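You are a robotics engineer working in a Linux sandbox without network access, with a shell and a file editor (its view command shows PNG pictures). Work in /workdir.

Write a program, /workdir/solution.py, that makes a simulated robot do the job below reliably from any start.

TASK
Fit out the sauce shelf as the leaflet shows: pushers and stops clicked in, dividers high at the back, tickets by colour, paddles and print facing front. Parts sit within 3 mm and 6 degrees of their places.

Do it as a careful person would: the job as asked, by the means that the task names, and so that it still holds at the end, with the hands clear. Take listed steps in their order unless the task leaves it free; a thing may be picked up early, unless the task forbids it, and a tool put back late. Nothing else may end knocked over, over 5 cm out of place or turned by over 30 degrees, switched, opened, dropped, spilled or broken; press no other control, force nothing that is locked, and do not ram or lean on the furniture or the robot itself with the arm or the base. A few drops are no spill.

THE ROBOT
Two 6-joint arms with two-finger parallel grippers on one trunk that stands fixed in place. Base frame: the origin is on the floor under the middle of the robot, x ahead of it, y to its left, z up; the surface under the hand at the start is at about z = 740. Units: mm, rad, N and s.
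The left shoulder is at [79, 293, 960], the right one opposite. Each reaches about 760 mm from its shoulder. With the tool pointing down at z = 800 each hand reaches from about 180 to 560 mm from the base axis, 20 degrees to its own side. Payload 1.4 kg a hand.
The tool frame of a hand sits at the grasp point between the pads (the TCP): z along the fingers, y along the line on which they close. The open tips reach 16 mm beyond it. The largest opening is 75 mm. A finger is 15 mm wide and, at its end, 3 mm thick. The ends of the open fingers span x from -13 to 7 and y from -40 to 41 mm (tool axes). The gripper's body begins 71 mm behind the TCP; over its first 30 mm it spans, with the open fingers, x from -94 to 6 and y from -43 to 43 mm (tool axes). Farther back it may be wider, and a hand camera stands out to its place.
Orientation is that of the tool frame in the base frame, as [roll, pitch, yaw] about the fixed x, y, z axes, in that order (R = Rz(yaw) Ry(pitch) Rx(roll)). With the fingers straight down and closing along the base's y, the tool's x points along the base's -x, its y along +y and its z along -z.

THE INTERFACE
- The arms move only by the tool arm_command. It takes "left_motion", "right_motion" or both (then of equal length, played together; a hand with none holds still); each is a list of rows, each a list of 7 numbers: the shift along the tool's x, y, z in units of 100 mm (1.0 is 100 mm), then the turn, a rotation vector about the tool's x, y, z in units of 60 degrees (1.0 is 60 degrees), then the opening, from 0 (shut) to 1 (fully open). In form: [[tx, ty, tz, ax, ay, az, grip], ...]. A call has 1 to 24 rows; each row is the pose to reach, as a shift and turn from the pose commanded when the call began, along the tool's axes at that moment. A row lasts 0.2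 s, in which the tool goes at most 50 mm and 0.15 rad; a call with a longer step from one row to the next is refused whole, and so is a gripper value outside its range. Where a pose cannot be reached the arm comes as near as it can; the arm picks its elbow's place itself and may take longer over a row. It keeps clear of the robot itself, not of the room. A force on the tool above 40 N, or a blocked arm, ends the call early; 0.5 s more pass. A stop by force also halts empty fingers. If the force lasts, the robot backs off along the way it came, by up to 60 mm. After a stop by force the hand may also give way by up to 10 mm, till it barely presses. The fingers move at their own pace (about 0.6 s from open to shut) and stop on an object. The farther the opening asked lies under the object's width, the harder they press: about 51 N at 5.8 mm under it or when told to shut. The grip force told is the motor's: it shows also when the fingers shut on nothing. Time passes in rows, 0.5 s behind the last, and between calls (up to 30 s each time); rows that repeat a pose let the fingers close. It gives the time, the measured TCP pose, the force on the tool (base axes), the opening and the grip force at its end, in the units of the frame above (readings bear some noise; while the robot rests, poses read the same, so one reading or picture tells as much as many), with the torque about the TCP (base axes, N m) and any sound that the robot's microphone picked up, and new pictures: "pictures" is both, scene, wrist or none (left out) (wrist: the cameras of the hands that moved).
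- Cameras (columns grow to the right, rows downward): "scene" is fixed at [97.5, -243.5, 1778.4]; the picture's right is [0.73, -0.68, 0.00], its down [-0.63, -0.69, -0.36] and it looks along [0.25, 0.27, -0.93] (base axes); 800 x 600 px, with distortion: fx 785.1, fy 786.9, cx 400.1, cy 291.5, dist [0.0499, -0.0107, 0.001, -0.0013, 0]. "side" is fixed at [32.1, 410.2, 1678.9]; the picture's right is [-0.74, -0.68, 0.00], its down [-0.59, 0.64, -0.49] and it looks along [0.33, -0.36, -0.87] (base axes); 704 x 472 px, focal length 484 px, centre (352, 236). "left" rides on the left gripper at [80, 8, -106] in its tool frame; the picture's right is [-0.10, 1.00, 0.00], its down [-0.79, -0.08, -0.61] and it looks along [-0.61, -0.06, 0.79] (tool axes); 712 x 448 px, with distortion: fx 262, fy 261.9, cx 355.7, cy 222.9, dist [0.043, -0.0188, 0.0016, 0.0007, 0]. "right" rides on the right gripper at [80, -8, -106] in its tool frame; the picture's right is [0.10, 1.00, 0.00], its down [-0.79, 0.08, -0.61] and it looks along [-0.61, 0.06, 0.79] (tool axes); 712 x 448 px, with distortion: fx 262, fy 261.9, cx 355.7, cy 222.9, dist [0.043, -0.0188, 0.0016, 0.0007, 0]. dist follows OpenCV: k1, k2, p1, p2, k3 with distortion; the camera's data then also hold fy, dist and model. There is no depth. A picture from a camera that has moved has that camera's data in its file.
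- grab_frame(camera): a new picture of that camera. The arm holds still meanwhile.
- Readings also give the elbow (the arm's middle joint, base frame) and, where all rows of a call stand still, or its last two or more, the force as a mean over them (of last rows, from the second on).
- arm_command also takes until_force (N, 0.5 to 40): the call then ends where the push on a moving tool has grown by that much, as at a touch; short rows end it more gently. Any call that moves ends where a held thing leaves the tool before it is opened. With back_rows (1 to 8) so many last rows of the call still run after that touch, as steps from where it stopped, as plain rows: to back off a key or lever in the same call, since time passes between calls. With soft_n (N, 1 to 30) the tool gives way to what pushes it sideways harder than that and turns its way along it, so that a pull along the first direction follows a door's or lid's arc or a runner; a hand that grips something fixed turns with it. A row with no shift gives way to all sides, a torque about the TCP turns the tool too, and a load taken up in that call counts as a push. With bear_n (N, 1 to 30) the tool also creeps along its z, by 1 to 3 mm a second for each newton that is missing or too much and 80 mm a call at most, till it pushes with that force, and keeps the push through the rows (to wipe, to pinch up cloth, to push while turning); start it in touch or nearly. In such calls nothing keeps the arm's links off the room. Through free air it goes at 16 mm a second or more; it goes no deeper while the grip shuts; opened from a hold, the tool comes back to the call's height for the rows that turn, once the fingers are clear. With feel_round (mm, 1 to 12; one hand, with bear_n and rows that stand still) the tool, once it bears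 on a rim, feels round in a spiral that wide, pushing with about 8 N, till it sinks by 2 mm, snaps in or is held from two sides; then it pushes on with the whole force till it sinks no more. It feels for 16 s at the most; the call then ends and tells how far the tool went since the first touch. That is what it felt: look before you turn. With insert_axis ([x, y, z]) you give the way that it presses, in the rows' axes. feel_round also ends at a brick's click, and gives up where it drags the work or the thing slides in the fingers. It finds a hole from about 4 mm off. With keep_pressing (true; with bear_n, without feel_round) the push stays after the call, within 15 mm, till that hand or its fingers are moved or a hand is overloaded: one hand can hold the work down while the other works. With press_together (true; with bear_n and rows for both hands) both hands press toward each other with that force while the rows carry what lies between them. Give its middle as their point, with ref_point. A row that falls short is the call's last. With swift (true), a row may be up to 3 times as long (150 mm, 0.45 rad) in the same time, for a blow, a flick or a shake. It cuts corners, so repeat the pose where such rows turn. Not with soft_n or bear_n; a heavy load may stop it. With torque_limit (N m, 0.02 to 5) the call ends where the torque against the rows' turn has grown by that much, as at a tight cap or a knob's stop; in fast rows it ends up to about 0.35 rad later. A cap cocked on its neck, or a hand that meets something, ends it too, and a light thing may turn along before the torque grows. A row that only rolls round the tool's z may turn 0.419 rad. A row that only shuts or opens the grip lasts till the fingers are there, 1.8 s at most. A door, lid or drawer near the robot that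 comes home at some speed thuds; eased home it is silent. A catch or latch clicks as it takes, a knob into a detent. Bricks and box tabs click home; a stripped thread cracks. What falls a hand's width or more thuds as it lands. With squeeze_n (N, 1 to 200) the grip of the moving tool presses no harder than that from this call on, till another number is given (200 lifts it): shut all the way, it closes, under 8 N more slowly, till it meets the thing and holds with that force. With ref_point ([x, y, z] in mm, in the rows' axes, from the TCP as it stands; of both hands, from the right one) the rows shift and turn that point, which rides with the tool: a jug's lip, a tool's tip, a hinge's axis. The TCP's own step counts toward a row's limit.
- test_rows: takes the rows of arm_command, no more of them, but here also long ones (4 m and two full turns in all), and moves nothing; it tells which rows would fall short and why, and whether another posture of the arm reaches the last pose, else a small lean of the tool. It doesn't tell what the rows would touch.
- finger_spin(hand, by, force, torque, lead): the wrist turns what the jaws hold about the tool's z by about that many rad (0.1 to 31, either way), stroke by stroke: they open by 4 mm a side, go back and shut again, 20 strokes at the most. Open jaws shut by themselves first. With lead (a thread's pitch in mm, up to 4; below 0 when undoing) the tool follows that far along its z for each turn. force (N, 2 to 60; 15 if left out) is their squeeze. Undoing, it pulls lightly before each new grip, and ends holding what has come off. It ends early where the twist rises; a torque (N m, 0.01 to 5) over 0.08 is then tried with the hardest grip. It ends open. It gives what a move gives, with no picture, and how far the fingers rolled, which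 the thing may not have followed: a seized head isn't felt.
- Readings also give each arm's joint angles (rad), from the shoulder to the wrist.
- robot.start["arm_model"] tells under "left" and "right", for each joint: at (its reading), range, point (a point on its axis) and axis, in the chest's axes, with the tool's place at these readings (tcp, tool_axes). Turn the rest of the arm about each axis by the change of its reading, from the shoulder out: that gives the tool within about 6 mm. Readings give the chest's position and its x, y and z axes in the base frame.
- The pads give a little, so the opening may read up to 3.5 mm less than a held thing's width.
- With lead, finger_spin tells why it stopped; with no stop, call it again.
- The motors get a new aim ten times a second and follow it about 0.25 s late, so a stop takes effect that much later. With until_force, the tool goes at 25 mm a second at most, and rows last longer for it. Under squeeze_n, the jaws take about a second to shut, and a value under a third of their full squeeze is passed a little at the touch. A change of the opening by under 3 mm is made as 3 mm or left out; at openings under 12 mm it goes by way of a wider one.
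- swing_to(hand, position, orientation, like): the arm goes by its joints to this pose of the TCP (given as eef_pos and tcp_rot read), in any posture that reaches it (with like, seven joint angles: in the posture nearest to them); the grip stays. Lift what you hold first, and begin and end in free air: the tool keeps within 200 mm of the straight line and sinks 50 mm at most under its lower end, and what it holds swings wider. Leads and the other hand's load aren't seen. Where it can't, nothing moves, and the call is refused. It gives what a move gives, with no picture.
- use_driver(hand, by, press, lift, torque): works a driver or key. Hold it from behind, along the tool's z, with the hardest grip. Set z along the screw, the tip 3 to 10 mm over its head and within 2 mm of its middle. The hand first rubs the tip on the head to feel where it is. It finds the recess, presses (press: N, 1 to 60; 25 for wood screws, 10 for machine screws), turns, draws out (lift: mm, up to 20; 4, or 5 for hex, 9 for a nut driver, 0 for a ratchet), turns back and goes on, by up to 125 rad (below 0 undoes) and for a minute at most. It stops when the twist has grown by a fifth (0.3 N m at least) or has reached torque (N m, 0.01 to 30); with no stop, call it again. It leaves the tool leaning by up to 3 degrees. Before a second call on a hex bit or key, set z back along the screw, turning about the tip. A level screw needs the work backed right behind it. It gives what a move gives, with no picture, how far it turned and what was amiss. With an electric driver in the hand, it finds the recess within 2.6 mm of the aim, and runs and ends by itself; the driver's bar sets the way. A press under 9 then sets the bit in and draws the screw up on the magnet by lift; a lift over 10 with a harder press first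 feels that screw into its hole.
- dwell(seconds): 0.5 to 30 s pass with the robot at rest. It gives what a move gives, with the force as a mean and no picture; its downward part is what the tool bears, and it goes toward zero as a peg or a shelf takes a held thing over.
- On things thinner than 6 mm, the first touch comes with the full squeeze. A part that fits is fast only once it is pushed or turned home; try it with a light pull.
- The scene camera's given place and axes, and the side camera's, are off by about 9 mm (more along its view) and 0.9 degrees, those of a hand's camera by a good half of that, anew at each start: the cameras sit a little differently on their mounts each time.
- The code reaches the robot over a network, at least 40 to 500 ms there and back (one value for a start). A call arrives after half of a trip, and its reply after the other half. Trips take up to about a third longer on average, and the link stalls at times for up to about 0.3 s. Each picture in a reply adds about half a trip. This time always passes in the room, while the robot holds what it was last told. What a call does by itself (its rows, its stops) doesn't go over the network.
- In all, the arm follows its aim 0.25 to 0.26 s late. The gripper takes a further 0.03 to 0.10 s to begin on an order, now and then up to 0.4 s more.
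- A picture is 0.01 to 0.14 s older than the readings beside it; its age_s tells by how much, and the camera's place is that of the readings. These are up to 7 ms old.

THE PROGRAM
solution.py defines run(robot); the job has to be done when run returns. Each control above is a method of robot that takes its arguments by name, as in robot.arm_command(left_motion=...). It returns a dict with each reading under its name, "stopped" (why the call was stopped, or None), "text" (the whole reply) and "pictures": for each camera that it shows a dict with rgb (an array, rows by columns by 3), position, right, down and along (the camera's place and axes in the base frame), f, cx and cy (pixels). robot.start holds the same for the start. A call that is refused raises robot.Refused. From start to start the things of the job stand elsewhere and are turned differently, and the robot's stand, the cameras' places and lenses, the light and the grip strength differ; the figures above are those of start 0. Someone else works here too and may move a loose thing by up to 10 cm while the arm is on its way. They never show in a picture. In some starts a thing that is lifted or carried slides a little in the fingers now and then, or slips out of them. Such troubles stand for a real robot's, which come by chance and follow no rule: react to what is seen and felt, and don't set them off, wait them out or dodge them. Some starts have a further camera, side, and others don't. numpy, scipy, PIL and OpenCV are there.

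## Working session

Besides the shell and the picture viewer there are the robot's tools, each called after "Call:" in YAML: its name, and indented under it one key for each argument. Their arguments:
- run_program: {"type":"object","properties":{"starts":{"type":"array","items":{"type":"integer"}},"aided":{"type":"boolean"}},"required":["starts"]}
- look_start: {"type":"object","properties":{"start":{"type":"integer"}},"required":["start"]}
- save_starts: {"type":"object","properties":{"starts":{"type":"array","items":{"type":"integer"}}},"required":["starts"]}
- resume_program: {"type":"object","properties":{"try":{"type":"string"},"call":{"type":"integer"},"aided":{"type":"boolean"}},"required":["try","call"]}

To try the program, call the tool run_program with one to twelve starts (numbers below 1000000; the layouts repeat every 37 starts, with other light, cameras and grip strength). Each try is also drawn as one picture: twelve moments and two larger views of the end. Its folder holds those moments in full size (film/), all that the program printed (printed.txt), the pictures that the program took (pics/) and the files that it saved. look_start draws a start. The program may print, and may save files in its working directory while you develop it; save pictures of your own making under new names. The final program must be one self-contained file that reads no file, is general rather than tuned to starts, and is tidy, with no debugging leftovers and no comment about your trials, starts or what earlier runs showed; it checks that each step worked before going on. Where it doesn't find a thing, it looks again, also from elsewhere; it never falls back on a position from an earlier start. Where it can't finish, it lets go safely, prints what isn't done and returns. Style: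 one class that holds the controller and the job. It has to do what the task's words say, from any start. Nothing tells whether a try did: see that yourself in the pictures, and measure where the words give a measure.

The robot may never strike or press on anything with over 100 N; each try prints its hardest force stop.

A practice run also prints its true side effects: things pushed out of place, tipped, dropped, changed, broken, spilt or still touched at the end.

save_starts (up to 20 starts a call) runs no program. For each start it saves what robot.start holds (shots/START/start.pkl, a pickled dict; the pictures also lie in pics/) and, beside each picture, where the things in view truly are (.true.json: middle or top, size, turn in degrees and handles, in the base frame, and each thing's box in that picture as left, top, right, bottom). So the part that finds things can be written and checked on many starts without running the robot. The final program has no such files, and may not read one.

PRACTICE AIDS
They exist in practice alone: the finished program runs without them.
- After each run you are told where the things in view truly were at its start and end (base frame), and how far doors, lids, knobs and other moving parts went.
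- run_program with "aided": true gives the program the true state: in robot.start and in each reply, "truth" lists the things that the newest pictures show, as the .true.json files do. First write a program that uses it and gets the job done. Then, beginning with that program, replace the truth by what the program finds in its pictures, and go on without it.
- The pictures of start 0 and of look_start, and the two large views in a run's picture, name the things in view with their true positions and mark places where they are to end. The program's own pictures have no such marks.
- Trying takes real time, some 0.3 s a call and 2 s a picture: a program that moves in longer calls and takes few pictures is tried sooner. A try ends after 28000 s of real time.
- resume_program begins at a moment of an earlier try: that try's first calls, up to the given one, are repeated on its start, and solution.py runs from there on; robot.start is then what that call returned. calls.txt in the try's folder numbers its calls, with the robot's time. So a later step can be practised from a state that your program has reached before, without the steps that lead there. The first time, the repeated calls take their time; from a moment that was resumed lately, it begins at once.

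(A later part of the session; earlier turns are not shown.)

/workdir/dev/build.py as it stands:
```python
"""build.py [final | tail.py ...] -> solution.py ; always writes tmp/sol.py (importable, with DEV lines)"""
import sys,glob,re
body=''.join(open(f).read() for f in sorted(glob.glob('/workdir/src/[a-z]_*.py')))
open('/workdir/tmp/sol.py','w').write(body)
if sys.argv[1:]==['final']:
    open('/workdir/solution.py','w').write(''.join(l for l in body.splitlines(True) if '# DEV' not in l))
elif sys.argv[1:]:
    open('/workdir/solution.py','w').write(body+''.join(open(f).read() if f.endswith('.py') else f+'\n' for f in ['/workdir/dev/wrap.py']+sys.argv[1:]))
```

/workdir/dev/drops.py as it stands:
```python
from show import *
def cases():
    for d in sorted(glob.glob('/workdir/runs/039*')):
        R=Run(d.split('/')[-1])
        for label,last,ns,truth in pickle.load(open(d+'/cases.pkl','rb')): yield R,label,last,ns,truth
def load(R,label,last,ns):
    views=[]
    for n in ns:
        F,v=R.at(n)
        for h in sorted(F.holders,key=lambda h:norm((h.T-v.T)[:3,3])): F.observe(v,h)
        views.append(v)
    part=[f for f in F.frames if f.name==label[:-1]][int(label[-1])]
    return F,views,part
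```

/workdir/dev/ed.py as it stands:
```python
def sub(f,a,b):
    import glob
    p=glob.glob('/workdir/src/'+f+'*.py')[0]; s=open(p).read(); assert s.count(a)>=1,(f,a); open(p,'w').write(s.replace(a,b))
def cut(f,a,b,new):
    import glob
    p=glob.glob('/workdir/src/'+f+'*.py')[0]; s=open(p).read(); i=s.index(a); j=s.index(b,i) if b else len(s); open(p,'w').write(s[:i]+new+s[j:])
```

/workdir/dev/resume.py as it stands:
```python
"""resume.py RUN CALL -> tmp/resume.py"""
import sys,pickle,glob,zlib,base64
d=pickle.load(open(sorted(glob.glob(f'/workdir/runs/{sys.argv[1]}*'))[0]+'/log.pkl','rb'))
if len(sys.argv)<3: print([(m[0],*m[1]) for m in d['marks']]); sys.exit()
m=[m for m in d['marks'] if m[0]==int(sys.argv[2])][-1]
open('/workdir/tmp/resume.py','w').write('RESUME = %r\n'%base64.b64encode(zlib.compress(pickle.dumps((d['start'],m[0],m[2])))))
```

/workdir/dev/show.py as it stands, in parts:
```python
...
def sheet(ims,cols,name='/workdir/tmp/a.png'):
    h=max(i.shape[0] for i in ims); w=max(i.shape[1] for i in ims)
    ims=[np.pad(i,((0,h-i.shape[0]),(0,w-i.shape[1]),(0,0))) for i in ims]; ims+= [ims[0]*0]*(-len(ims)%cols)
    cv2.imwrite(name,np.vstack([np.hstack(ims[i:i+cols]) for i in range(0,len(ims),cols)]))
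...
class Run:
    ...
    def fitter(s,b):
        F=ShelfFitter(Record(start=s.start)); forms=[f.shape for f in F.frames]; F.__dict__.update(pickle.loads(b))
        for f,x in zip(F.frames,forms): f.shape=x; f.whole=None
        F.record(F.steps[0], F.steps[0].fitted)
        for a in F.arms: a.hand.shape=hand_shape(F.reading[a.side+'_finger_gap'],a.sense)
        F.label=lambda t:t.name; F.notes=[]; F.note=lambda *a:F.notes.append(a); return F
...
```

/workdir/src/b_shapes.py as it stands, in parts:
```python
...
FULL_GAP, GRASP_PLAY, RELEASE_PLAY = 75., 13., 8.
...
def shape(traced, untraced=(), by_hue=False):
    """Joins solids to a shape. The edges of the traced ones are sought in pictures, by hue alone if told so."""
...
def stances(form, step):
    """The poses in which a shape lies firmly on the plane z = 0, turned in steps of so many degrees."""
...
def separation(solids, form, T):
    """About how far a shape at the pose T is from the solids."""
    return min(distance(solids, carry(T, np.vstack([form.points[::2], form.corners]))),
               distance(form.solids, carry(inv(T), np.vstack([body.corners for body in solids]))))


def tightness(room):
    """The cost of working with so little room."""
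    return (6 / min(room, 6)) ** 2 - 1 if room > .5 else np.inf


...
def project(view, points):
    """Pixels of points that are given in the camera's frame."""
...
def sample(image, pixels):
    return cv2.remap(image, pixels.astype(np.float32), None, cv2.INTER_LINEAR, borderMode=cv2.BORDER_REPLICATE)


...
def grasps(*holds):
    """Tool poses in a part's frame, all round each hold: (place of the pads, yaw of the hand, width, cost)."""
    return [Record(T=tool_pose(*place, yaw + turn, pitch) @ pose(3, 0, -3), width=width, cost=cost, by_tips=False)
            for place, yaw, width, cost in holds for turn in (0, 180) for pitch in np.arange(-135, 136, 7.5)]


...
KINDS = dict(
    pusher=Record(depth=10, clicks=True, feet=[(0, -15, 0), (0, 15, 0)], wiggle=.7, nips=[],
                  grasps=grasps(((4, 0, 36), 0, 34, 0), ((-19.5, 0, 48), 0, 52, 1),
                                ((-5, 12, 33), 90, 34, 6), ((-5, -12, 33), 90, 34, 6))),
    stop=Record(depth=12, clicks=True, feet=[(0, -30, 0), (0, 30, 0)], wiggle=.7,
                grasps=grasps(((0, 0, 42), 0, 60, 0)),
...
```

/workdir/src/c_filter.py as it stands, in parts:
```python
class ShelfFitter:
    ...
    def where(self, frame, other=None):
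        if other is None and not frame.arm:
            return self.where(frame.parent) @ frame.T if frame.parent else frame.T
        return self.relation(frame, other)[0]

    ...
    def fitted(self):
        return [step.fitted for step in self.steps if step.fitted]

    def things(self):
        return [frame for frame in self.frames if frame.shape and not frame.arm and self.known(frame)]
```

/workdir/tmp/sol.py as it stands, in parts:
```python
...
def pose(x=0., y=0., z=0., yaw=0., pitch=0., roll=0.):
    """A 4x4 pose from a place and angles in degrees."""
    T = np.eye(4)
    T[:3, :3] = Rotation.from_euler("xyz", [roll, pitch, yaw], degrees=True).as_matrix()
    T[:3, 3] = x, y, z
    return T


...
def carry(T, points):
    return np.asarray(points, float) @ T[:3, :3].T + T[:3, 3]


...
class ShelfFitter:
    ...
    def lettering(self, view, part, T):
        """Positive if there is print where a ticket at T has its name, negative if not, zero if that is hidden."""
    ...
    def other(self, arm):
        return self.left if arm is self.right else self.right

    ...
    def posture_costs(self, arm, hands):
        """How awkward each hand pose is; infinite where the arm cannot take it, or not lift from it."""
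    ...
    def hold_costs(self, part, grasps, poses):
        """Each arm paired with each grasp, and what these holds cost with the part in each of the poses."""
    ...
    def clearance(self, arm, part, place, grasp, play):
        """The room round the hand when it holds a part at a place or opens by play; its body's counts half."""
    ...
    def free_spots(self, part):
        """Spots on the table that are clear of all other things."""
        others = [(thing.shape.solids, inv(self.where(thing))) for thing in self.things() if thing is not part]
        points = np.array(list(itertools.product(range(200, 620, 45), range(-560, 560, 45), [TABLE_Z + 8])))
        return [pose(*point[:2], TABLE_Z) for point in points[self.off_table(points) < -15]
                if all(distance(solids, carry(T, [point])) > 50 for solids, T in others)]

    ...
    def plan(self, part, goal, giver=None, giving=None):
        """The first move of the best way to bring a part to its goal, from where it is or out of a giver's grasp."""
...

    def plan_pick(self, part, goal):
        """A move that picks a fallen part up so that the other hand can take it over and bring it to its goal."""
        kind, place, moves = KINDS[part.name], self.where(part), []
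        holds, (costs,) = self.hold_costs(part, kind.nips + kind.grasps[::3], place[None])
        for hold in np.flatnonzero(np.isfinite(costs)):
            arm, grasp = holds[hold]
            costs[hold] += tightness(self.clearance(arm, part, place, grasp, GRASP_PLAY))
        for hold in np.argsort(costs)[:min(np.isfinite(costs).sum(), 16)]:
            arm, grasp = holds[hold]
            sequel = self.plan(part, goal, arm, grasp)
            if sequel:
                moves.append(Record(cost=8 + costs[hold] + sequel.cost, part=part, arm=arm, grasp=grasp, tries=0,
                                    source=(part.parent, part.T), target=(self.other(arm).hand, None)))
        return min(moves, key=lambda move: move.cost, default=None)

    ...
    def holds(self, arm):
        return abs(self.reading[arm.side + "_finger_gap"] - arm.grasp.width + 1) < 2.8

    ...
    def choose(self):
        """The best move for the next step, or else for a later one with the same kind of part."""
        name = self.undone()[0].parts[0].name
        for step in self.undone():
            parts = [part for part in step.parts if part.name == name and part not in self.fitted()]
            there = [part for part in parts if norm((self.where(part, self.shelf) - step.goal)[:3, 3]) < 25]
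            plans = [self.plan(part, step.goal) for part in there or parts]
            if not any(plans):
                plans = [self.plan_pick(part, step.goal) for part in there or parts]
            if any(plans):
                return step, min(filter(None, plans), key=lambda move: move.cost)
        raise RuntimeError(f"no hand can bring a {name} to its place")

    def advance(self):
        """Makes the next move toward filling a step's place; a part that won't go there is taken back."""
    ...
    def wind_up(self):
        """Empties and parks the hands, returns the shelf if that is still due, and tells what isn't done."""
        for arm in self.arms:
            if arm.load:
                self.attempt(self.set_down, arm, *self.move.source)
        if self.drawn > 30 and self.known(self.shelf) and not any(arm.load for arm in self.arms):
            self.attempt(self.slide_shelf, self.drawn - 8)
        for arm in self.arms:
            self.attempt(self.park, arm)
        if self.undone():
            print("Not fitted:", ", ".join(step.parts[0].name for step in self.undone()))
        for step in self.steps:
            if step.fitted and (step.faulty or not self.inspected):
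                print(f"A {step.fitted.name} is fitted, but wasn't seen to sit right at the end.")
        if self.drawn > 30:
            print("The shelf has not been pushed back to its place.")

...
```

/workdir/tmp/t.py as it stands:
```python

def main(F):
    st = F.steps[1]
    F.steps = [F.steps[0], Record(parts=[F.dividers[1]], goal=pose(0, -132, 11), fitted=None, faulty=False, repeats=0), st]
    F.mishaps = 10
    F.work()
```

Call:
run_program:
  starts: [326,339]

```text
start 326: the program ran to its end; ended at 1291 s after 708 calls; force stops 0; side effects: none; picture: runs/046_start326/film.png
truly, at the start (base frame, mm): lane divider middle [450.0, 281.0, 775.0], turned -90.0 degrees; lane divider middle [450.0, 323.0, 775.0], turned -90.0 degrees; lane divider middle [450.0, 365.0, 775.0], turned -90.0 degrees; lane divider middle [450.0, 407.0, 775.0], turned -90.0 degrees; marinara ticket middle [515.0, -283.0, 758.0], turned -90.0 degrees; pesto ticket middle [575.0, -283.0, 758.0], turned -90.0 degrees; alfredo ticket middle [455.0, -283.0, 758.0], turned -90.0 degrees; header sign middle [450.0, 453.0, 800.0], turned 0.0 degrees; pusher middle [364.0, -152.0, 769.0], turned -98.0 degrees; front stop middle [455.0, -187.0, 766.0], turned -90.0 degrees; pusher middle [298.0, -259.0, 769.0], turned -80.0 degrees; front stop middle [515.0, -187.0, 766.0], turned -90.0 degrees; pusher middle [375.0, -297.0, 759.0], turned -106.0 degrees; front stop middle [575.0, -187.0, 766.0], turned -90.0 degrees; sauce shelf middle [460.0, 60.0, 752.0], turned -90.0 degrees; punch carrier middle [495.0, -685.0, 751.0], turned -90.0 degrees
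truly, at the end (base frame, mm): lane divider middle [450.0, 281.0, 775.0], turned -90.0 degrees; lane divider middle [450.0, 323.0, 775.0], turned -90.0 degrees; lane divider middle [450.0, 365.0, 775.0], turned -90.0 degrees; lane divider middle [450.0, 407.0, 775.0], turned -90.0 degrees; marinara ticket middle [354.0, 149.0, 768.0], turned -90.0 degrees; pesto ticket middle [612.0, -285.0, 742.0], turned -90.0 degrees; alfredo ticket middle [354.0, -28.0, 768.0], turned -90.0 degrees; header sign middle [450.0, 453.0, 800.0], turned 0.0 degrees; pusher middle [364.0, -152.0, 769.0], turned -98.0 degrees; front stop middle [381.0, 148.0, 776.0], turned -90.0 degrees; pusher middle [298.0, -259.0, 769.0], turned -80.0 degrees; front stop middle [381.0, 60.0, 776.0], turned -91.0 degrees; pusher middle [373.0, -297.0, 759.0], turned -105.0 degrees; front stop middle [381.0, -28.0, 776.0], turned -89.0 degrees; sealed dip cup middle [335.0, 598.0, 760.0], turned -90.0 degrees; frozen spinach stromboli middle [475.0, 598.0, 756.0], turned -93.0 degrees
Mishap: dropped on purpose
Mishap: dropped on purpose
Mishap: dropped on purpose
Mishap: the left arm stopped short (out of reach)
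Mishap: the left arm stopped short (stopped in row 9 (left hand): the held thing left the tool; the commanded pose is now the measured one)
Mishap: the stop has left the hand
Mishap: dropped on purpose
Mishap: dropped on purpose
Mishap: dropped on purpose
Mishap: no hand can bring a ticket to its place
Mishap: no hand can bring a ticket to its place
Mishap: no hand can bring a ticket to its place
Mishap: no hand can bring a ticket to its place
Mishap: no hand can bring a ticket to its place
Not fitted: ticket
A stop is fitted, but wasn't seen to sit right at the end.
A stop is fitted, but wasn't seen to sit right at the end.
A stop is fitted, but wasn't seen to sit right at the end.
A ticket is fitted, but wasn't seen to sit right at the end.
A ticket is fitted, but wasn't seen to sit right at the end.
calls 708 robot t 1291.1 real 989 in calls 837

start 339: the program ran to its end; ended at 850 s after 568 calls; force stops 0; side effects: none; picture: runs/046_start339/film.png
truly, at the start (base frame, mm): lane divider middle [400.0, 231.0, 775.0], turned -90.0 degrees; lane divider middle [400.0, 273.0, 775.0], turned -90.0 degrees; lane divider middle [400.0, 315.0, 775.0], turned -90.0 degrees; lane divider middle [400.0, 357.0, 775.0], turned -90.0 degrees; marinara ticket middle [465.0, -333.0, 758.0], turned -90.0 degrees; pesto ticket middle [525.0, -333.0, 758.0], turned -90.0 degrees; alfredo ticket middle [405.0, -333.0, 758.0], turned -90.0 degrees; header sign middle [400.0, 403.0, 800.0], turned 0.0 degrees; pusher middle [330.0, -209.0, 769.0], turned -90.0 degrees; front stop middle [405.0, -237.0, 766.0], turned -90.0 degrees; pusher middle [241.0, -276.0, 769.0], turned -105.0 degrees; front stop middle [465.0, -237.0, 766.0], turned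 -90.0 degrees; pusher middle [248.0, -380.0, 769.0], turned -110.0 degrees; front stop middle [525.0, -237.0, 766.0], turned -90.0 degrees; sauce shelf middle [410.0, 10.0, 752.0], turned -90.0 degrees; punch carrier middle [445.0, -735.0, 751.0], turned -90.0 degrees
truly, at the end (base frame, mm): lane divider middle [400.0, 231.0, 775.0], turned -90.0 degrees; lane divider middle [400.0, 273.0, 775.0], turned -90.0 degrees; lane divider middle [400.0, 315.0, 775.0], turned -90.0 degrees; lane divider middle [400.0, 357.0, 775.0], turned -90.0 degrees; marinara ticket middle [337.0, 98.0, 768.0], turned -90.0 degrees; pesto ticket middle [336.0, 11.0, 768.0], turned -90.0 degrees; alfredo ticket middle [336.0, -78.0, 768.0], turned -90.0 degrees; header sign middle [400.0, 403.0, 800.0], turned 0.0 degrees; pusher middle [330.0, -209.0, 769.0], turned -90.0 degrees; front stop middle [364.0, 99.0, 776.0], turned -90.0 degrees; pusher middle [241.0, -276.0, 769.0], turned -105.0 degrees; front stop middle [363.0, -77.0, 776.0], turned -89.0 degrees; pusher middle [248.0, -380.0, 769.0], turned -110.0 degrees; front stop middle [364.0, 11.0, 776.0], turned -90.0 degrees; sealed dip cup middle [285.0, 548.0, 760.0], turned -90.0 degrees; frozen spinach stromboli middle [425.0, 548.0, 756.0], turned -93.0 degrees
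Mishap: dropped on purpose
Mishap: dropped on purpose
Mishap: dropped on purpose
Mishap: dropped on purpose
Mishap: dropped on purpose
Mishap: dropped on purpose
calls 568 robot t 850.4 real 695 in calls 592
```

```bash
cd /workdir; for r in 046_start326 046_start339; do G='move \|MISHAP\|stopped \[\| gap ' dev/ev $r | uniq -f1| sed 's/\[[-0-9. ]*\] \[[-0-9. ]*\] to/to/' | cut -c1-130; done; G='.' dev/ev 046_start326 215 330 | grep -v "settle\|fit rack\|fit shelf\|wiggle" | cut -c1-130
```

```text
[45] move stop0 right cost 6.1 to [-79. 88. 10.] [1. 0. 0.] True
[60] MISHAP dropped on purpose
[81] move stop1 right cost 6.1 to [-79. 88. 10.] [1. 0. 0.] True
[97] MISHAP dropped on purpose
[113] move stop2 right cost 6.2 to [-79. 88. 10.] [1. 0. 0.] True
[128] MISHAP dropped on purpose
[144] move stop0 right cost 19.7 to other hand False
[160] move over left cost 11.5 [-3. 0. 45.] [ 0. 0. -1.] at [403.0 -93.0 950.7] [ 0. 0.5 -0.8] [ 0.2 -0.8 -0.5] True
[200] move stop1 right cost 21.3 to other hand False
[219] move over left cost 11.4 [-3.6 0. 44.1] [ 0.2 0. -0.9] at [403.4 -91.6 946.5 ] [ 0. 0.5 -0.8] [ 0.2 -0.8 -0.4] True
[274] stopped "left : row 3 (row 3:  body; short by 14.0 mm and 0.02 rad)" [-0.7 0.6 1.8 0.7 -0.1 -0.6]
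[277] stopped "left joints allow a turn about the tool's z of: [2.73, -1.36]", 'stopped in row 9 (left hand): the held thing left 
[285] MISHAP the stop has left the hand
[343] move stop1 left cost 4.6 to [-79. 0. 10.] [1. 0. 0.] True
[404] move stop2 right cost 18.6 to other hand False
[425] move over left cost 9.2 [-3.3 0. 44.5] [ 0.1 0. -0.9] at [421.3 -8.3 945.2] [ 0.2 0.7 -0.5] [ 0.0 -0.7 -0.7] True
[465] move ticket0 right cost 6.0 to [-106. 88. 10.] [1. 0. 0.] True
[482] MISHAP dropped on purpose
[498] move ticket0 right cost 19.1 to other hand False
[512] move over left cost 12.0 [-5.9 0. 34.6] [ 0.3 0. -0.9] at [421.3 95.5 952.1] [ 0.1 0.9 -0.3] [ 0.0 -0.6 -0.7] True
[555] move ticket1 right cost 5.7 to [-106. 0. 10.] [1. 0. 0.] True
[573] MISHAP dropped on purpose
[589] move ticket2 right cost 5.0 to [-106. -88. 10.] [1. 0. 0.] True
[604] MISHAP dropped on purpose
[620] move ticket2 right cost 20.4 to other hand False
[634] move over left cost 12.6 [-5.6 0. 35.1] [ 0.2 0. -0.9] at [402.2 -84.8 953.5] [ 0. 0.7 -0.6] [ 0.2 -0.8 -0.5] True
[675] MISHAP no hand can bring a ticket to its place
[65] move stop1 right cost 5.3 to [-79. 88. 10.] [1. 0. 0.] True
[82] MISHAP dropped on purpose
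[103] move stop0 right cost 5.4 to [-79. 88. 10.] [1. 0. 0.] True
[119] MISHAP dropped on purpose
[140] move stop0 right cost 5.3 to [-79. 88. 10.] [1. 0. 0.] True
[173] move stop2 right cost 5.1 to [-79. 0. 10.] [1. 0. 0.] True
[189] MISHAP dropped on purpose
[210] move stop2 right cost 18.9 to other hand False
[230] move over left cost 9.5 [-3.3 0. 44.5] [ 0.1 0. -0.9] at [424.9 -9.7 947.5] [ 0.2 0.7 -0.5] [ 0.0 -0.7 -0.6] True
[272] move stop1 right cost 17.8 to other hand False
[289] move over left cost 9.5 [-3.3 0. 44.5] [ 0.1 0. -0.9] at [424.5 -8.3 946.1] [ 0.2 0.7 -0.5] [ 0.0 -0.7 -0.6] True
[333] move ticket0 right cost 5.6 to [-106. 88. 10.] [1. 0. 0.] True
[350] MISHAP dropped on purpose
[366] move ticket0 right cost 5.8 to [-106. 88. 10.] [1. 0. 0.] True
[398] move ticket1 right cost 5.3 to [-106. 0. 10.] [1. 0. 0.] True
[414] MISHAP dropped on purpose
[430] move ticket1 right cost 18.5 to other hand False
[444] move over left cost 9.6 [-5.6 0. 35.1] [ 0.2 0. -0.9] at [419.5 -1.8 950.9] [ 0.2 0.7 -0.5] [ 0.0 -0.8 -0.6 ] True
[495] move ticket2 right cost 4.9 to [-106. -88. 10.] [1. 0. 0.] True
[512] MISHAP dropped on purpose
[528] move ticket2 right cost 4.9 to [-106. -88. 10.] [1. 0. 0.] True
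[219] fit stop1 OK sh 0.9 n 121 blur 3.7 chi 5 [-1.2 -0.4 -1.2 -0.5 1.9 -0.2 ]
[219] held stop [-0.8 -0.0 -1. -0.5 1.9 -0.2] 58.8
[219] move over left cost 11.4 [-3.6 0. 44.1] [ 0.2 0. -0.9] at [403.4 -91.6 946.5 ] [ 0. 0.5 -0.8] [ 0.2 -0.8 -0.4] True
[223] fit stop1 OK sh 0.9 n 121 blur 1.3 chi 1 [-0.2 -0.0 -0.3 0.0 -0.1 0.0]
[229] fit stop1 OK sh 0.9 n 143 blur 1.1 chi 23 [ 1.9 1.2 2.2 0.0 -1.0 -0.0]
[236] fit stop1 OK sh 0.8 n 150 blur 1.8 chi 2 [ 0.9 -0.3 0.6 -0.1 -0.3 -0.0]
[236] grasp stop [-3.0 -0.7 0.8 -0.3 0.2 0.1]
[245] fit stop1 OK sh 1.0 n 102 blur 3.9 chi 2 [ 0.5 0.3 -0.5 0.0 0.6 0.1]
[245] MARK 1
[251] fit stop1 OK sh 0.9 n 102 blur 3.6 chi 1 [-0.3 0.1 0.3 -0.0 -0.1 0.1]
[254] above [ 2.2 -1.2 11.1 2.3 -1.2 10.8]
[259] gauge [11.0 10.6] [-0.1 0.0 0.1 -0. -0.0 0. ]
[263] fit stop1 OK sh 0.9 n 104 blur 3.6 chi 22 [-1.0 -0.5 -3.3 -0.0 7.9 -0.0]
[268] above [ 0.3 -0.3 11.8 0.4 -0.3 11.6]
[274] stopped "left : row 3 (row 3:  body; short by 14.0 mm and 0.02 rad)" [-0.7 0.6 1.8 0.7 -0.1 -0.6]
[277] stopped "left joints allow a turn about the tool's z of: [2.73, -1.36]", 'stopped in row 9 (left hand): the held thing left 
[281] MARK 1
[285] fit stop1 BAD sh 0.2 n 123 blur 3.8 chi 5 [ 0.9 -0.2 1.4 -0.0 -3.4 -0.0]
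[285] fit stop1 BAD sh 0.6 n 118 blur 13.0 chi 4 [ 11.8 -0.2 8.1 -0.1 -13.6 -0.1]
[285] fit stop1 BAD sh 0.6 n 116 blur 18.6 chi 13 [ 6.5 -1.9 12.7 -0.0 -9.2 -0.1]
[285] fit stop1 BAD sh 0.5 n 118 blur 26.9 chi 19 [-63.7 2.5 5.3 -0.0 59.5 -0.0]
[285] MISHAP the stop has left the hand
[291] MARK 1
[295] fit stop1 OK sh 0.9 n 104 blur 3.8 chi 6 [ 5.9 -1.7 1.1 -0.0 3.9 0.1]
[298] fit stop1 BAD sh 0.2 n 67 blur 1.9 chi 15 [ 0.6 4.7 3.7 7.4 -0.5 0.4]
[298] fit stop1 BAD sh 0.4 n 63 blur 6.8 chi 2 [ 5.1 -6.3 0.4 0. -0.0 -1.1]
[301] fit stop1 BAD sh 0.4 n 98 blur 1.9 chi 45 [ 1.3 3.5 6.3 2.5 -1.0 1.0]
[301] fit stop1 BAD sh 0.6 n 98 blur 6.5 chi 27 [ 3.8 3.2 4.4 10.8 -0.1 10.6 ]
[301] try stop1 [366.2 56.3 750.2] [-0.2 -0.2 0.9] 0.2 0.5
[301] try stop1 [345.2 68.1 766.6] [ 0.8 -0.0 0.5] 0.2 0.5
[304] try stop1 [ 186.1 -340. 742.5 ] [1. 0. 0.] 0.6 0.9
[304] try stop1 [ 186.1 -340. 742.5 ] [-1. 0. 0.] 0.6 0.8
[304] try stop1 [ 239.8 -340. 742.5 ] [1. 0. 0.] 0.6 0.8
[304] try stop1 [ 239.8 -340. 742.5 ] [-1. 0. 0.] 0.6 0.8
[304] try stop1 [ 210. -371.8 742.5 ] [1. 0. 0.] 0.5 0.5
[304] try stop1 [ 210. -371.8 742.5 ] [-1. 0. 0.] 0.5 0.5
[304] try stop1 [ 210. -320.1 742.5 ] [1. 0. 0.] 0.5 0.5
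[304] try stop1 [ 210. -320.1 742.5 ] [-1. 0. 0.] 0.5 0.5
[304] fit stop1 OK sh 0.8 n 100 blur 3.7 chi 0 [ 0.5 1.0 2.0 0.2 -0.0 -0.0]
```

```bash
cd /workdir; export OMP_NUM_THREADS=1; grep -h "stopped \[" runs/03[67]*/log.txt runs/04[1-6]*/log.txt | sed 's/.*row [0-9]* (//; s/"[a-z]* joints allow[^"]*"//' | cut -c1-190; grep -A3 -B8 "^\[274\] stopped" runs/046_start326/log.txt | cut -c1-170;  grep -B6 "^\[96\] stopped" runs/042_start300/log.txt | cut -c1-170; cat > tmp/w1.py <<'E'
import sys; sys.path[:0]=['dev']
from show import *
R=Run('046_start326'); F=R.fitter(R.marks[-1][2]); part=F.tickets[1]; T=F.where(part); print(T, F.small_rack.T[:2,3])
kind=KINDS[part.name]; holds,(c,)=F.hold_costs(part,kind.nips+kind.grasps,T[None])
for h in np.flatnonzero(np.isfinite(c)):
    H=T@holds[h][1].T; print(holds[h][1].by_tips,H[:3,3],H[:3,2],H[:3,0],'%.1f'%c[h],'%.1f'%F.clearance(holds[h][0],part,T,holds[h][1],GRASP_PLAY))
E
python tmp/w1.py
```

```text
right hand): the held thing left the tool; the commanded pose is now the measured one'] [-0.45  0.17  1.79  1.15  0.29  1.58]
left hand): the force on the tool passed its limit at 45 N (the readings are from after the stop); the commanded pose is now the measured one'] [ 0.    0.24  2.59 -0.88 -0.02  0.05]
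left hand): the force on the tool passed its limit at 40 N (the readings are from after the stop); the commanded pose is now the measured one'] [ 0.01  0.54  2.75 -1.24  0.01  0.02]
row 1: the arm would meet the robot's body; short by 8.0 mm and 0.035 rad)", ] [0.53 0.52 2.14 0.36 0.24 0.46]
row 6: joint 6 at its end (1 is at the shoulder); short by 6.0 mm and 0.07 rad)', ] [-0.27  0.36  1.4   1.26 -0.27 -1.3 ]
row 1: joint 4 at its end (1 is at the shoulder); short by 16.0 mm and 0.035 rad)', ] [-0.76  0.15  1.33  1.7  -0.04 -0.14]
row 3: the arm would meet the robot's body; short by 14.0 mm and 0.052 rad)", ] [-0.72  0.67  1.82  0.73 -0.17 -0.68]
left hand): the held thing left the tool; the commanded pose is now the measured one'] [-0.71  0.34  1.56  0.88 -0.26 -0.64]
[266] settle [-1.11 -2.57 -0.48] [-3.1   1.29  2.09 -6.74  3.16  0.02] [-4.3  -2.85 -4.65  2.23 -3.91 -3.79]
[267] settle [ 0.79 -0.43  0.19] [ 2.93 -0.51 -1.09 -2.23  2.12  1.11] [-2.97 -3.07 -5.14  1.23 -2.96 -3.78]
[268] above [ 0.36 -0.39 11.88  0.43 -0.39 11.68]
[269] wiggle 4 [-2.62 -0.85  8.6  -2.59 -0.85  8.86] [0. 0. 0. 0.] [0.9, 0.0, 1.1] None
[270] wiggle 7 [ 0.06 -0.84  3.33  0.12 -0.84  3.67] [0.2  0.09 0.2  0.09] [0.5, 0.4, 2.3] None
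[271] wiggle 14 [-0.36 -2.65  0.49  0.43 -2.64  0.52] [0. 0. 0. 0.] [2.9, -0.6, 6.4] None
[272] wiggle 22 [-0.87 -3.15  0.63 -0.07 -3.14  0.54] [0. 0. 0. 0.] [1.4, 0.4, 17.6] None
[273] wiggle 30 [-2.42 -2.08 -1.2  -1.44 -2.07 -1.32] [0. 0. 0. 0.] [1.9, -1.3, 23.9] None
[274] stopped ['t: 514.4', "left hand out of reach, approached as far as the arm can: row 3 (row 3: the arm would meet the robot's body; short by 14.0 mm and 0.052 rad)",
[275] MISHAP the left arm stopped short (out of reach)
[277] stopped ['t: 519.7', "left joints allow a turn about the tool's z of: [2.793, -1.396]", 'stopped in row 9 (left hand): the held thing left the tool; the commanded p
[278] MISHAP the left arm stopped short (stopped in row 9 (left hand): the held thing left the tool; the commanded pose is now the measured one)
[90] settle [3.05 1.74 4.18] [ 2.98 -5.58 -1.66 -5.71  7.97 -1.93] [  8.6    5.49  10.84  30.39 -16.71   9.53]
[91] settle [4.11 0.64 3.99] [-2.42 -5.5  -0.05 -9.33  1.65 -4.17] [  7.53   3.01  10.82  26.22 -16.04   7.67]
[92] above [-4.13 -1.7   5.89 -4.3  -1.71  5.42]
[93] wiggle 7 [-4.23  0.5   2.89 -4.61  0.5   2.88] [0. 0. 0. 0.] [3.1, 1.4, 5.8] None
[94] wiggle 14 [-2.15 -0.61  2.59 -2.37 -0.62  2.08] [0. 0. 0. 0.] [1.1, 0.0, 15.8] None
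[95] wiggle 22 [-3.8  -3.71 -0.   -3.92 -3.72 -1.12] [0. 0. 0. 0.] [0.7, -3.3, 20.2] None
[96] stopped ['t: 158.1', "right hand out of reach, approached as far as the arm can: row 1 (row 1: the arm would meet the robot's body; short by 8.0 mm and 0.035 rad)", 
[[  -0.13    0.04   -0.99  639.3 ]
 [  -0.01   -1.     -0.04 -273.12]
 [  -0.99    0.      0.13  739.1 ]
 [   0.      0.      0.      1.  ]] [ 519.19 -227.36]
True [ 624.84 -273.57  756.58] [ 0.48  0.01 -0.88] [-0.88 -0.03 -0.48] 4.1 4.6
False [ 602.96 -274.41  747.08] [ 0.38  0.01 -0.92] [-0.92 -0.04 -0.38] 0.4 -9.0
False [ 602.78 -274.42  746.56] [ 0.5   0.01 -0.87] [-0.87 -0.03 -0.5 ] 0.4 -9.4
False [ 602.68 -274.43  746.01] [ 0.61  0.02 -0.79] [-0.79 -0.03 -0.61] 0.6 -9.6
False [ 602.64 -274.43  745.46] [ 0.71  0.02 -0.71] [-0.71 -0.03 -0.71] 0.9 -9.6
False [ 602.67 -274.43  744.91] [ 0.79  0.03 -0.61] [-0.61 -0.03 -0.79] 1.3 -10.4
False [ 602.78 -274.43  744.36] [ 0.86  0.03 -0.5 ] [-0.5  -0.02 -0.87] 1.8 -19.4
False [ 602.96 -274.43  743.84] [ 0.92  0.03 -0.38] [-0.38 -0.02 -0.92] 2.5 -28.0
```

```bash
cd /workdir; export OMP_NUM_THREADS=1; cat > tmp/e.py <<'E'
import sys; sys.path.insert(0,'dev')
from ed import *
cut('f','    def plan_pick(self',None,'''    def nearer_place(self, part, arm, grasp):
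        """A pose in easy reach in which a hand can lay down a part that lies awkwardly, or None."""
        place = self.where(part)
        way = max(stances(part.shape, 15), key=lambda T: np.sum(T[:3, :3] * place[:3, :3]))
        spots = [spot @ way for spot in self.free_spots(part) if norm((spot - place)[:2, 3]) > 100]
        for T in sorted(spots, key=lambda T: abs(norm((T - arm.base.T)[:2, 3]) - 320)):
            if (np.isfinite(self.posture_costs(arm, T @ grasp.T)) and self.clearance(arm, part, T, grasp, FULL_GAP) > 1
                    and all(separation(part.shape.solids, thing.shape, inv(T) @ self.where(thing)) > 15
                            for thing in self.things())):
                return T
        return None

    def plan_pick(self, part, goal):
        """A move that picks a fallen part up, for the other hand to take over or else to lay it down nearer."""
        kind, place, moves = KINDS[part.name], self.where(part), []
        holds, (costs,) = self.hold_costs(part, kind.nips + kind.grasps[::3], place[None])
        for hold in np.flatnonzero(np.isfinite(costs)):
            arm, grasp = holds[hold]
            cost = costs[hold] + tightness(self.clearance(arm, part, place, grasp, GRASP_PLAY))
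            if cost < np.inf:
                moves.append(Record(cost=cost, part=part, arm=arm, grasp=grasp, tries=0, source=(part.parent, part.T)))
        moves = sorted(moves, key=lambda move: move.cost)[:16]
        for move in moves:
            sequel = self.plan(part, goal, move.arm, move.grasp)
            move.cost, move.target = move.cost + (sequel.cost if sequel else np.inf), (self.other(move.arm).hand, None)
        if any(move.cost < np.inf for move in moves):
            return min(moves, key=lambda move: move.cost)
        for move in moves:
            move.target = None, self.nearer_place(part, move.arm, move.grasp)
            if move.target[1] is not None:
                return move
        return None
''')
sub('f','self.clearance(arm, part, T, grasp, FULL_GAP) > 1','self.clearance(arm, part, T, grasp, 30) > 1')
sub('h','''                return step, min(filter(None, plans), key=lambda move: move.cost)
''','''                return step, min(filter(None, plans), key=lambda move: move.cost)
        for part in self.parts:
            part.doubted = part.name == name and part not in self.fitted()
''')
sub('h','''        for step in self.steps:
            if step.fitted and (step.faulty or not self.inspected):
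                print(f"A {step.fitted.name} is fitted, but wasn't seen to sit right at the end.")
''','''        unproven = [step.fitted.name for step in self.steps if step.fitted and (step.faulty or not self.inspected)]
        if unproven:
            print("Fitted, but not passed by a last inspection:", ", ".join(unproven))
''')
E
python tmp/e.py; python dev/resume.py 046_start326 | tail -c 200
```

```text
(134, 0), (184, 0), (200, 1), (245, 1), (281, 1), (291, 1), (404, 2), (447, 2), (465, 3), (488, 3), (532, 3), (555, 4), (579, 4), (610, 4), (655, 4), (675, 5), (681, 5), (687, 5), (693, 5), (699, 5)]
```

```bash
cd /workdir; python dev/resume.py 046_start326 675 && printf '\ndef main(F):\n    F.mishaps = 12; F.work()\n' > tmp/t.py && python dev/build.py tmp/resume.py tmp/t.py && echo ok
```

```text
ok
```

Call:
resume_program:
  try: "046_start326"
  call: 675

```text
start 326: the program ran to its end; ended at 1596 s after 155 calls; force stops 0; side effects: none; picture: runs/047_start326/film.png
truly, at the start (base frame, mm): lane divider middle [450.0, 281.0, 775.0], turned -90.0 degrees; lane divider middle [450.0, 323.0, 775.0], turned -90.0 degrees; lane divider middle [450.0, 365.0, 775.0], turned -90.0 degrees; lane divider middle [450.0, 407.0, 775.0], turned -90.0 degrees; marinara ticket middle [515.0, -283.0, 758.0], turned -90.0 degrees; pesto ticket middle [575.0, -283.0, 758.0], turned -90.0 degrees; alfredo ticket middle [455.0, -283.0, 758.0], turned -90.0 degrees; header sign middle [450.0, 453.0, 800.0], turned 0.0 degrees; pusher middle [364.0, -152.0, 769.0], turned -98.0 degrees; front stop middle [455.0, -187.0, 766.0], turned -90.0 degrees; pusher middle [298.0, -259.0, 769.0], turned -80.0 degrees; front stop middle [515.0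, -187.0, 766.0], turned -90.0 degrees; pusher middle [375.0, -297.0, 759.0], turned -106.0 degrees; front stop middle [575.0, -187.0, 766.0], turned -90.0 degrees; sauce shelf middle [460.0, 60.0, 752.0], turned -90.0 degrees; punch carrier middle [495.0, -685.0, 751.0], turned -90.0 degrees
truly, at the end (base frame, mm): lane divider middle [450.0, 281.0, 775.0], turned -90.0 degrees; lane divider middle [450.0, 323.0, 775.0], turned -90.0 degrees; lane divider middle [450.0, 365.0, 775.0], turned -90.0 degrees; lane divider middle [450.0, 407.0, 775.0], turned -90.0 degrees; marinara ticket middle [354.0, 149.0, 768.0], turned -90.0 degrees; pesto ticket middle [612.0, -285.0, 742.0], turned -90.0 degrees; alfredo ticket middle [354.0, -28.0, 768.0], turned -90.0 degrees; header sign middle [450.0, 453.0, 800.0], turned 0.0 degrees; pusher middle [364.0, -152.0, 769.0], turned -98.0 degrees; front stop middle [381.0, 148.0, 776.0], turned -90.0 degrees; pusher middle [298.0, -259.0, 769.0], turned -80.0 degrees; front stop middle [381.0, 60.0, 776.0], turned -91.0 degrees; pusher middle [373.0, -297.0, 759.0], turned -105.0 degrees; front stop middle [381.0, -28.0, 776.0], turned -89.0 degrees; sealed dip cup middle [335.0, 598.0, 760.0], turned -90.0 degrees; frozen spinach stromboli middle [475.0, 598.0, 756.0], turned -93.0 degrees
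Mishap: no hand can bring a ticket to its place
Mishap: no hand can bring a ticket to its place
Mishap: a ticket is nowhere to be seen
Mishap: a ticket is nowhere to be seen
Not fitted: ticket
Fitted, but not passed by a last inspection: stop, stop, stop, ticket, ticket
calls 830 robot t 1595.4 real 197 in calls 157
```

```bash
cd /workdir; G='ticket1\|MISHAP' dev/ev 047 0 720 | cut -c1-120 | head -30; python dev/show.py 047 full 685 688 691 | head
```

```text
[675] MISHAP no hand can bring a ticket to its place
[686] fit ticket1 OK sh 1.0 n 54 blur 2.7 chi 7 [-0.9 4.4 -0.3 -1.0 6.9 -2.1]
[689] fit ticket1 OK sh 1.0 n 57 blur 0.9 chi 6 [-3.8 -3.2 4.0 -0.0 0.4 -0.9]
[692] fit ticket1 OK sh 0.9 n 56 blur 0.4 chi 7 [-0.1 0.0 0.1 0.7 1.8 1.3]
[692] try ticket1 [ 598.0 -275.8 742.7] [ 1. -0. 0.0] 0.1 1.0
[692] try ticket1 [ 634.1 -275.1 745.6] [-1. -0. -0.1] 0.1 1.0
[692] try ticket1 [ 612.7 -275.6 746.6] [-0.5 -0.0 -0.8] 0.1 0.6
[692] try ticket1 [ 598.9 -289.6 756.8] [ 0.7 -0.3 -0.6] 0.0 0.6
[692] fit ticket1 OK sh 1.0 n 53 blur 1.9 chi 3 [ 0.3 1.2 0.5 2.4 0.4 -2.4]
[692] MISHAP no hand can bring a ticket to its place
[701] fit ticket1 OK sh 1.0 n 49 blur 2.8 chi 6 [ 1.3 -3.2 0.8 -4.7 0.0 5.1]
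[704] fit ticket1 OK sh 1.0 n 58 blur 1.0 chi 2 [-1.5 1.3 -0.9 0.3 0.0 0.3 ]
[707] fit ticket1 OK sh 0.8 n 54 blur 0.4 chi 5 [ 0.5 0.4 -0.3 0.3 -1.7 -1.1]
```

View /workdir/tmp/a.png

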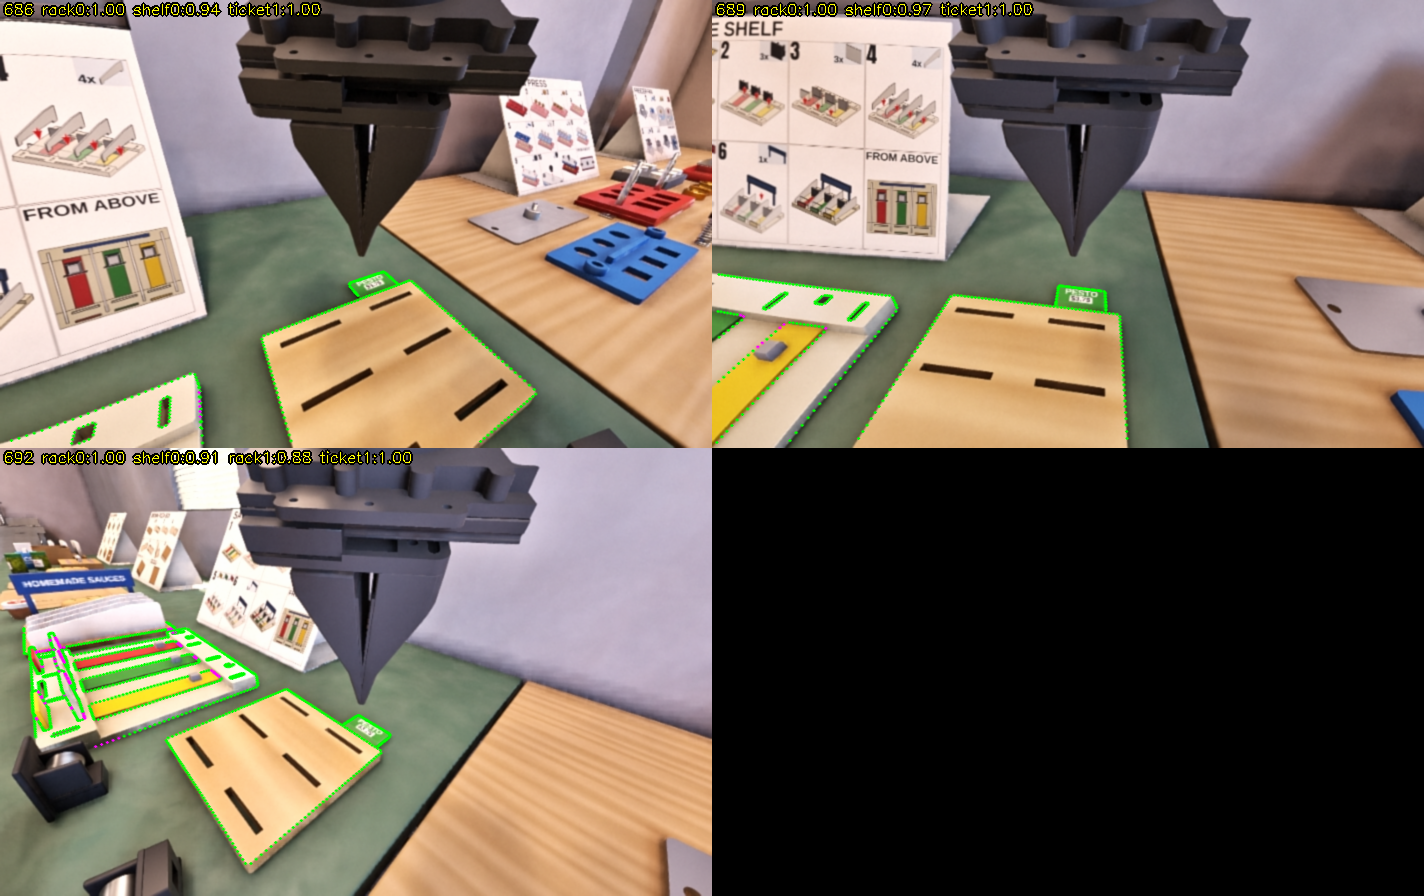

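```bash
cd /workdir; export OMP_NUM_THREADS=1; cat > tmp/w1.py <<'E'
import sys; sys.path[:0]=['dev']
from drops import *
R=Run('046_start326'); F=R.fitter(R.marks[-1][2]); part=F.tickets[1]; T=F.where(part)
print(len(F.free_spots(part)), F.plan_pick(part,F.steps[4].goal) is None)
for p in F.pushers: p.T=None
print(len(F.free_spots(part))); m=F.plan_pick(part,F.steps[4].goal); print(m and m.target)
R=Run('047'); F,views,part=load(R,'ticket1',None,[686,689,692]); T=part.T
ud=pose(z=36,roll=180)
for U in (T,T@ud):
    print(U[:3,2],U[:3,0],[F.lettering(v,part,inv(v.T)@U) for v in views])
ims=[]
for v in views:
    g=np.array([[(-2.5,y,z) for y in np.arange(28,-28,-.25)] for z in np.arange(36,0,-.25)])
    ims.append(sample(v.image,project(v,carry(inv(v.T)@T,g)))[:,:,::-1].astype(np.uint8))
sheet(ims,3)
E
python dev/build.py; python tmp/w1.py
```

```text
0 True
8
(None, array([[  -0. ,   -0. ,   -1. ,  347.5],
       [   0. ,   -1. ,    0. , -155. ],
       [  -1. ,    0. ,    0. ,  742.5],
       [   0. ,    0. ,    0. ,    1. ]]))
[-1.   -0.05  0.  ] [-0.01  0.05 -1.  ] [np.float32(-0.28646028), np.float32(-0.16697258), np.float32(-0.3363435)]
[ 1.    0.05 -0.  ] [-0.01  0.05 -1.  ] [np.float32(0.2562058), np.float32(0.32469827), np.float32(0.27650136)]
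```

View /workdir/tmp/a.png

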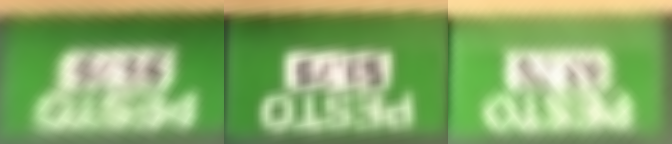

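```bash
cd /workdir; G='ticket1' dev/ev 046_start326 575 590 | cut -c1-120; cat > tmp/w1.py <<'E'
import sys; sys.path[:0]=['dev']
from drops import *
R=Run('046_start326'); ns=[n for n in R.snaps if 579<n<=589]; F,views,part=load(R,'ticket1',None,ns); last=part.last
T=R.fitter(R.marks[-1][2]).tickets[1].T; print(ns,last)
ud=pose(z=36,roll=180)
for U in (T,T@ud,T@pose(yaw=180),T@ud@pose(yaw=180)):
    print(U[:3,3],U[:3,2],U[:3,0],np.array([F.lettering(v,part,inv(v.T)@U) for v in views]))
E
python tmp/w1.py
```

```text
[583] fit ticket1 BAD sh 0.5 n 70 blur 3.2 chi 9 [-3.7 1.3 -7.8 0.0 0.1 1.3]
[583] fit ticket1 BAD sh 0.5 n 72 blur 6.8 chi 4 [-7.1 4.1 -5.4 0.9 0.3 2.6]
[586] fit ticket1 BAD sh 0.6 n 91 blur 1.4 chi 24 [ 7.1 -5.8 -6.7 0.6 0.9 -2.3]
[586] fit ticket1 BAD sh 0.6 n 93 blur 6.6 chi 2 [-2.4 -6.8 -0.8 1.3 0.1 -0.6]
[589] fit ticket1 BAD sh 0.5 n 59 blur 0.7 chi 18 [ 1.0 -0.2 0.6 -0.2 -1.3 0.9]
[589] fit ticket1 BAD sh 0.6 n 53 blur 6.1 chi 3 [ 1.8 10.4 0.8 -0.1 0.1 0.7]
[589] try ticket1 [ 581.0 -276.0 729.7] [-0.9 0.0 0.4] 0.1 0.6
[589] try ticket1 [ 600.2 -275.6 712.0] [-0.3 0.0 0.9] 0.1 0.5
[589] try ticket1 [ 603.6 -275.9 747.7] [-0.9 0.0 -0.2] 0.0 0.8
[589] fit ticket1 OK sh 0.9 n 56 blur 1.8 chi 7 [ 0.8 -1.9 -0.8 -0.0 4.6 0.9]
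[583, 586, 589] [[   0.97   -0.03    0.24  569.37]
 [   0.02    1.      0.02 -278.73]
 [  -0.24   -0.01    0.97  801.13]
 [   0.      0.      0.      1.  ]]
[ 639.3  -273.12  739.1 ] [-0.99 -0.04  0.13] [-0.13 -0.01 -0.99] [ 0.22  0.05 -0.11]
[ 603.64 -274.4   743.87] [ 0.99  0.04 -0.13] [-0.13 -0.01 -0.99] [0.22 0.24 0.22]
[ 639.3  -273.12  739.1 ] [-0.99 -0.04  0.13] [0.13 0.01 0.99] [0. 0. 0.]
[ 603.64 -274.4   743.87] [ 0.99  0.04 -0.13] [0.13 0.01 0.99] [0. 0. 0.]
```

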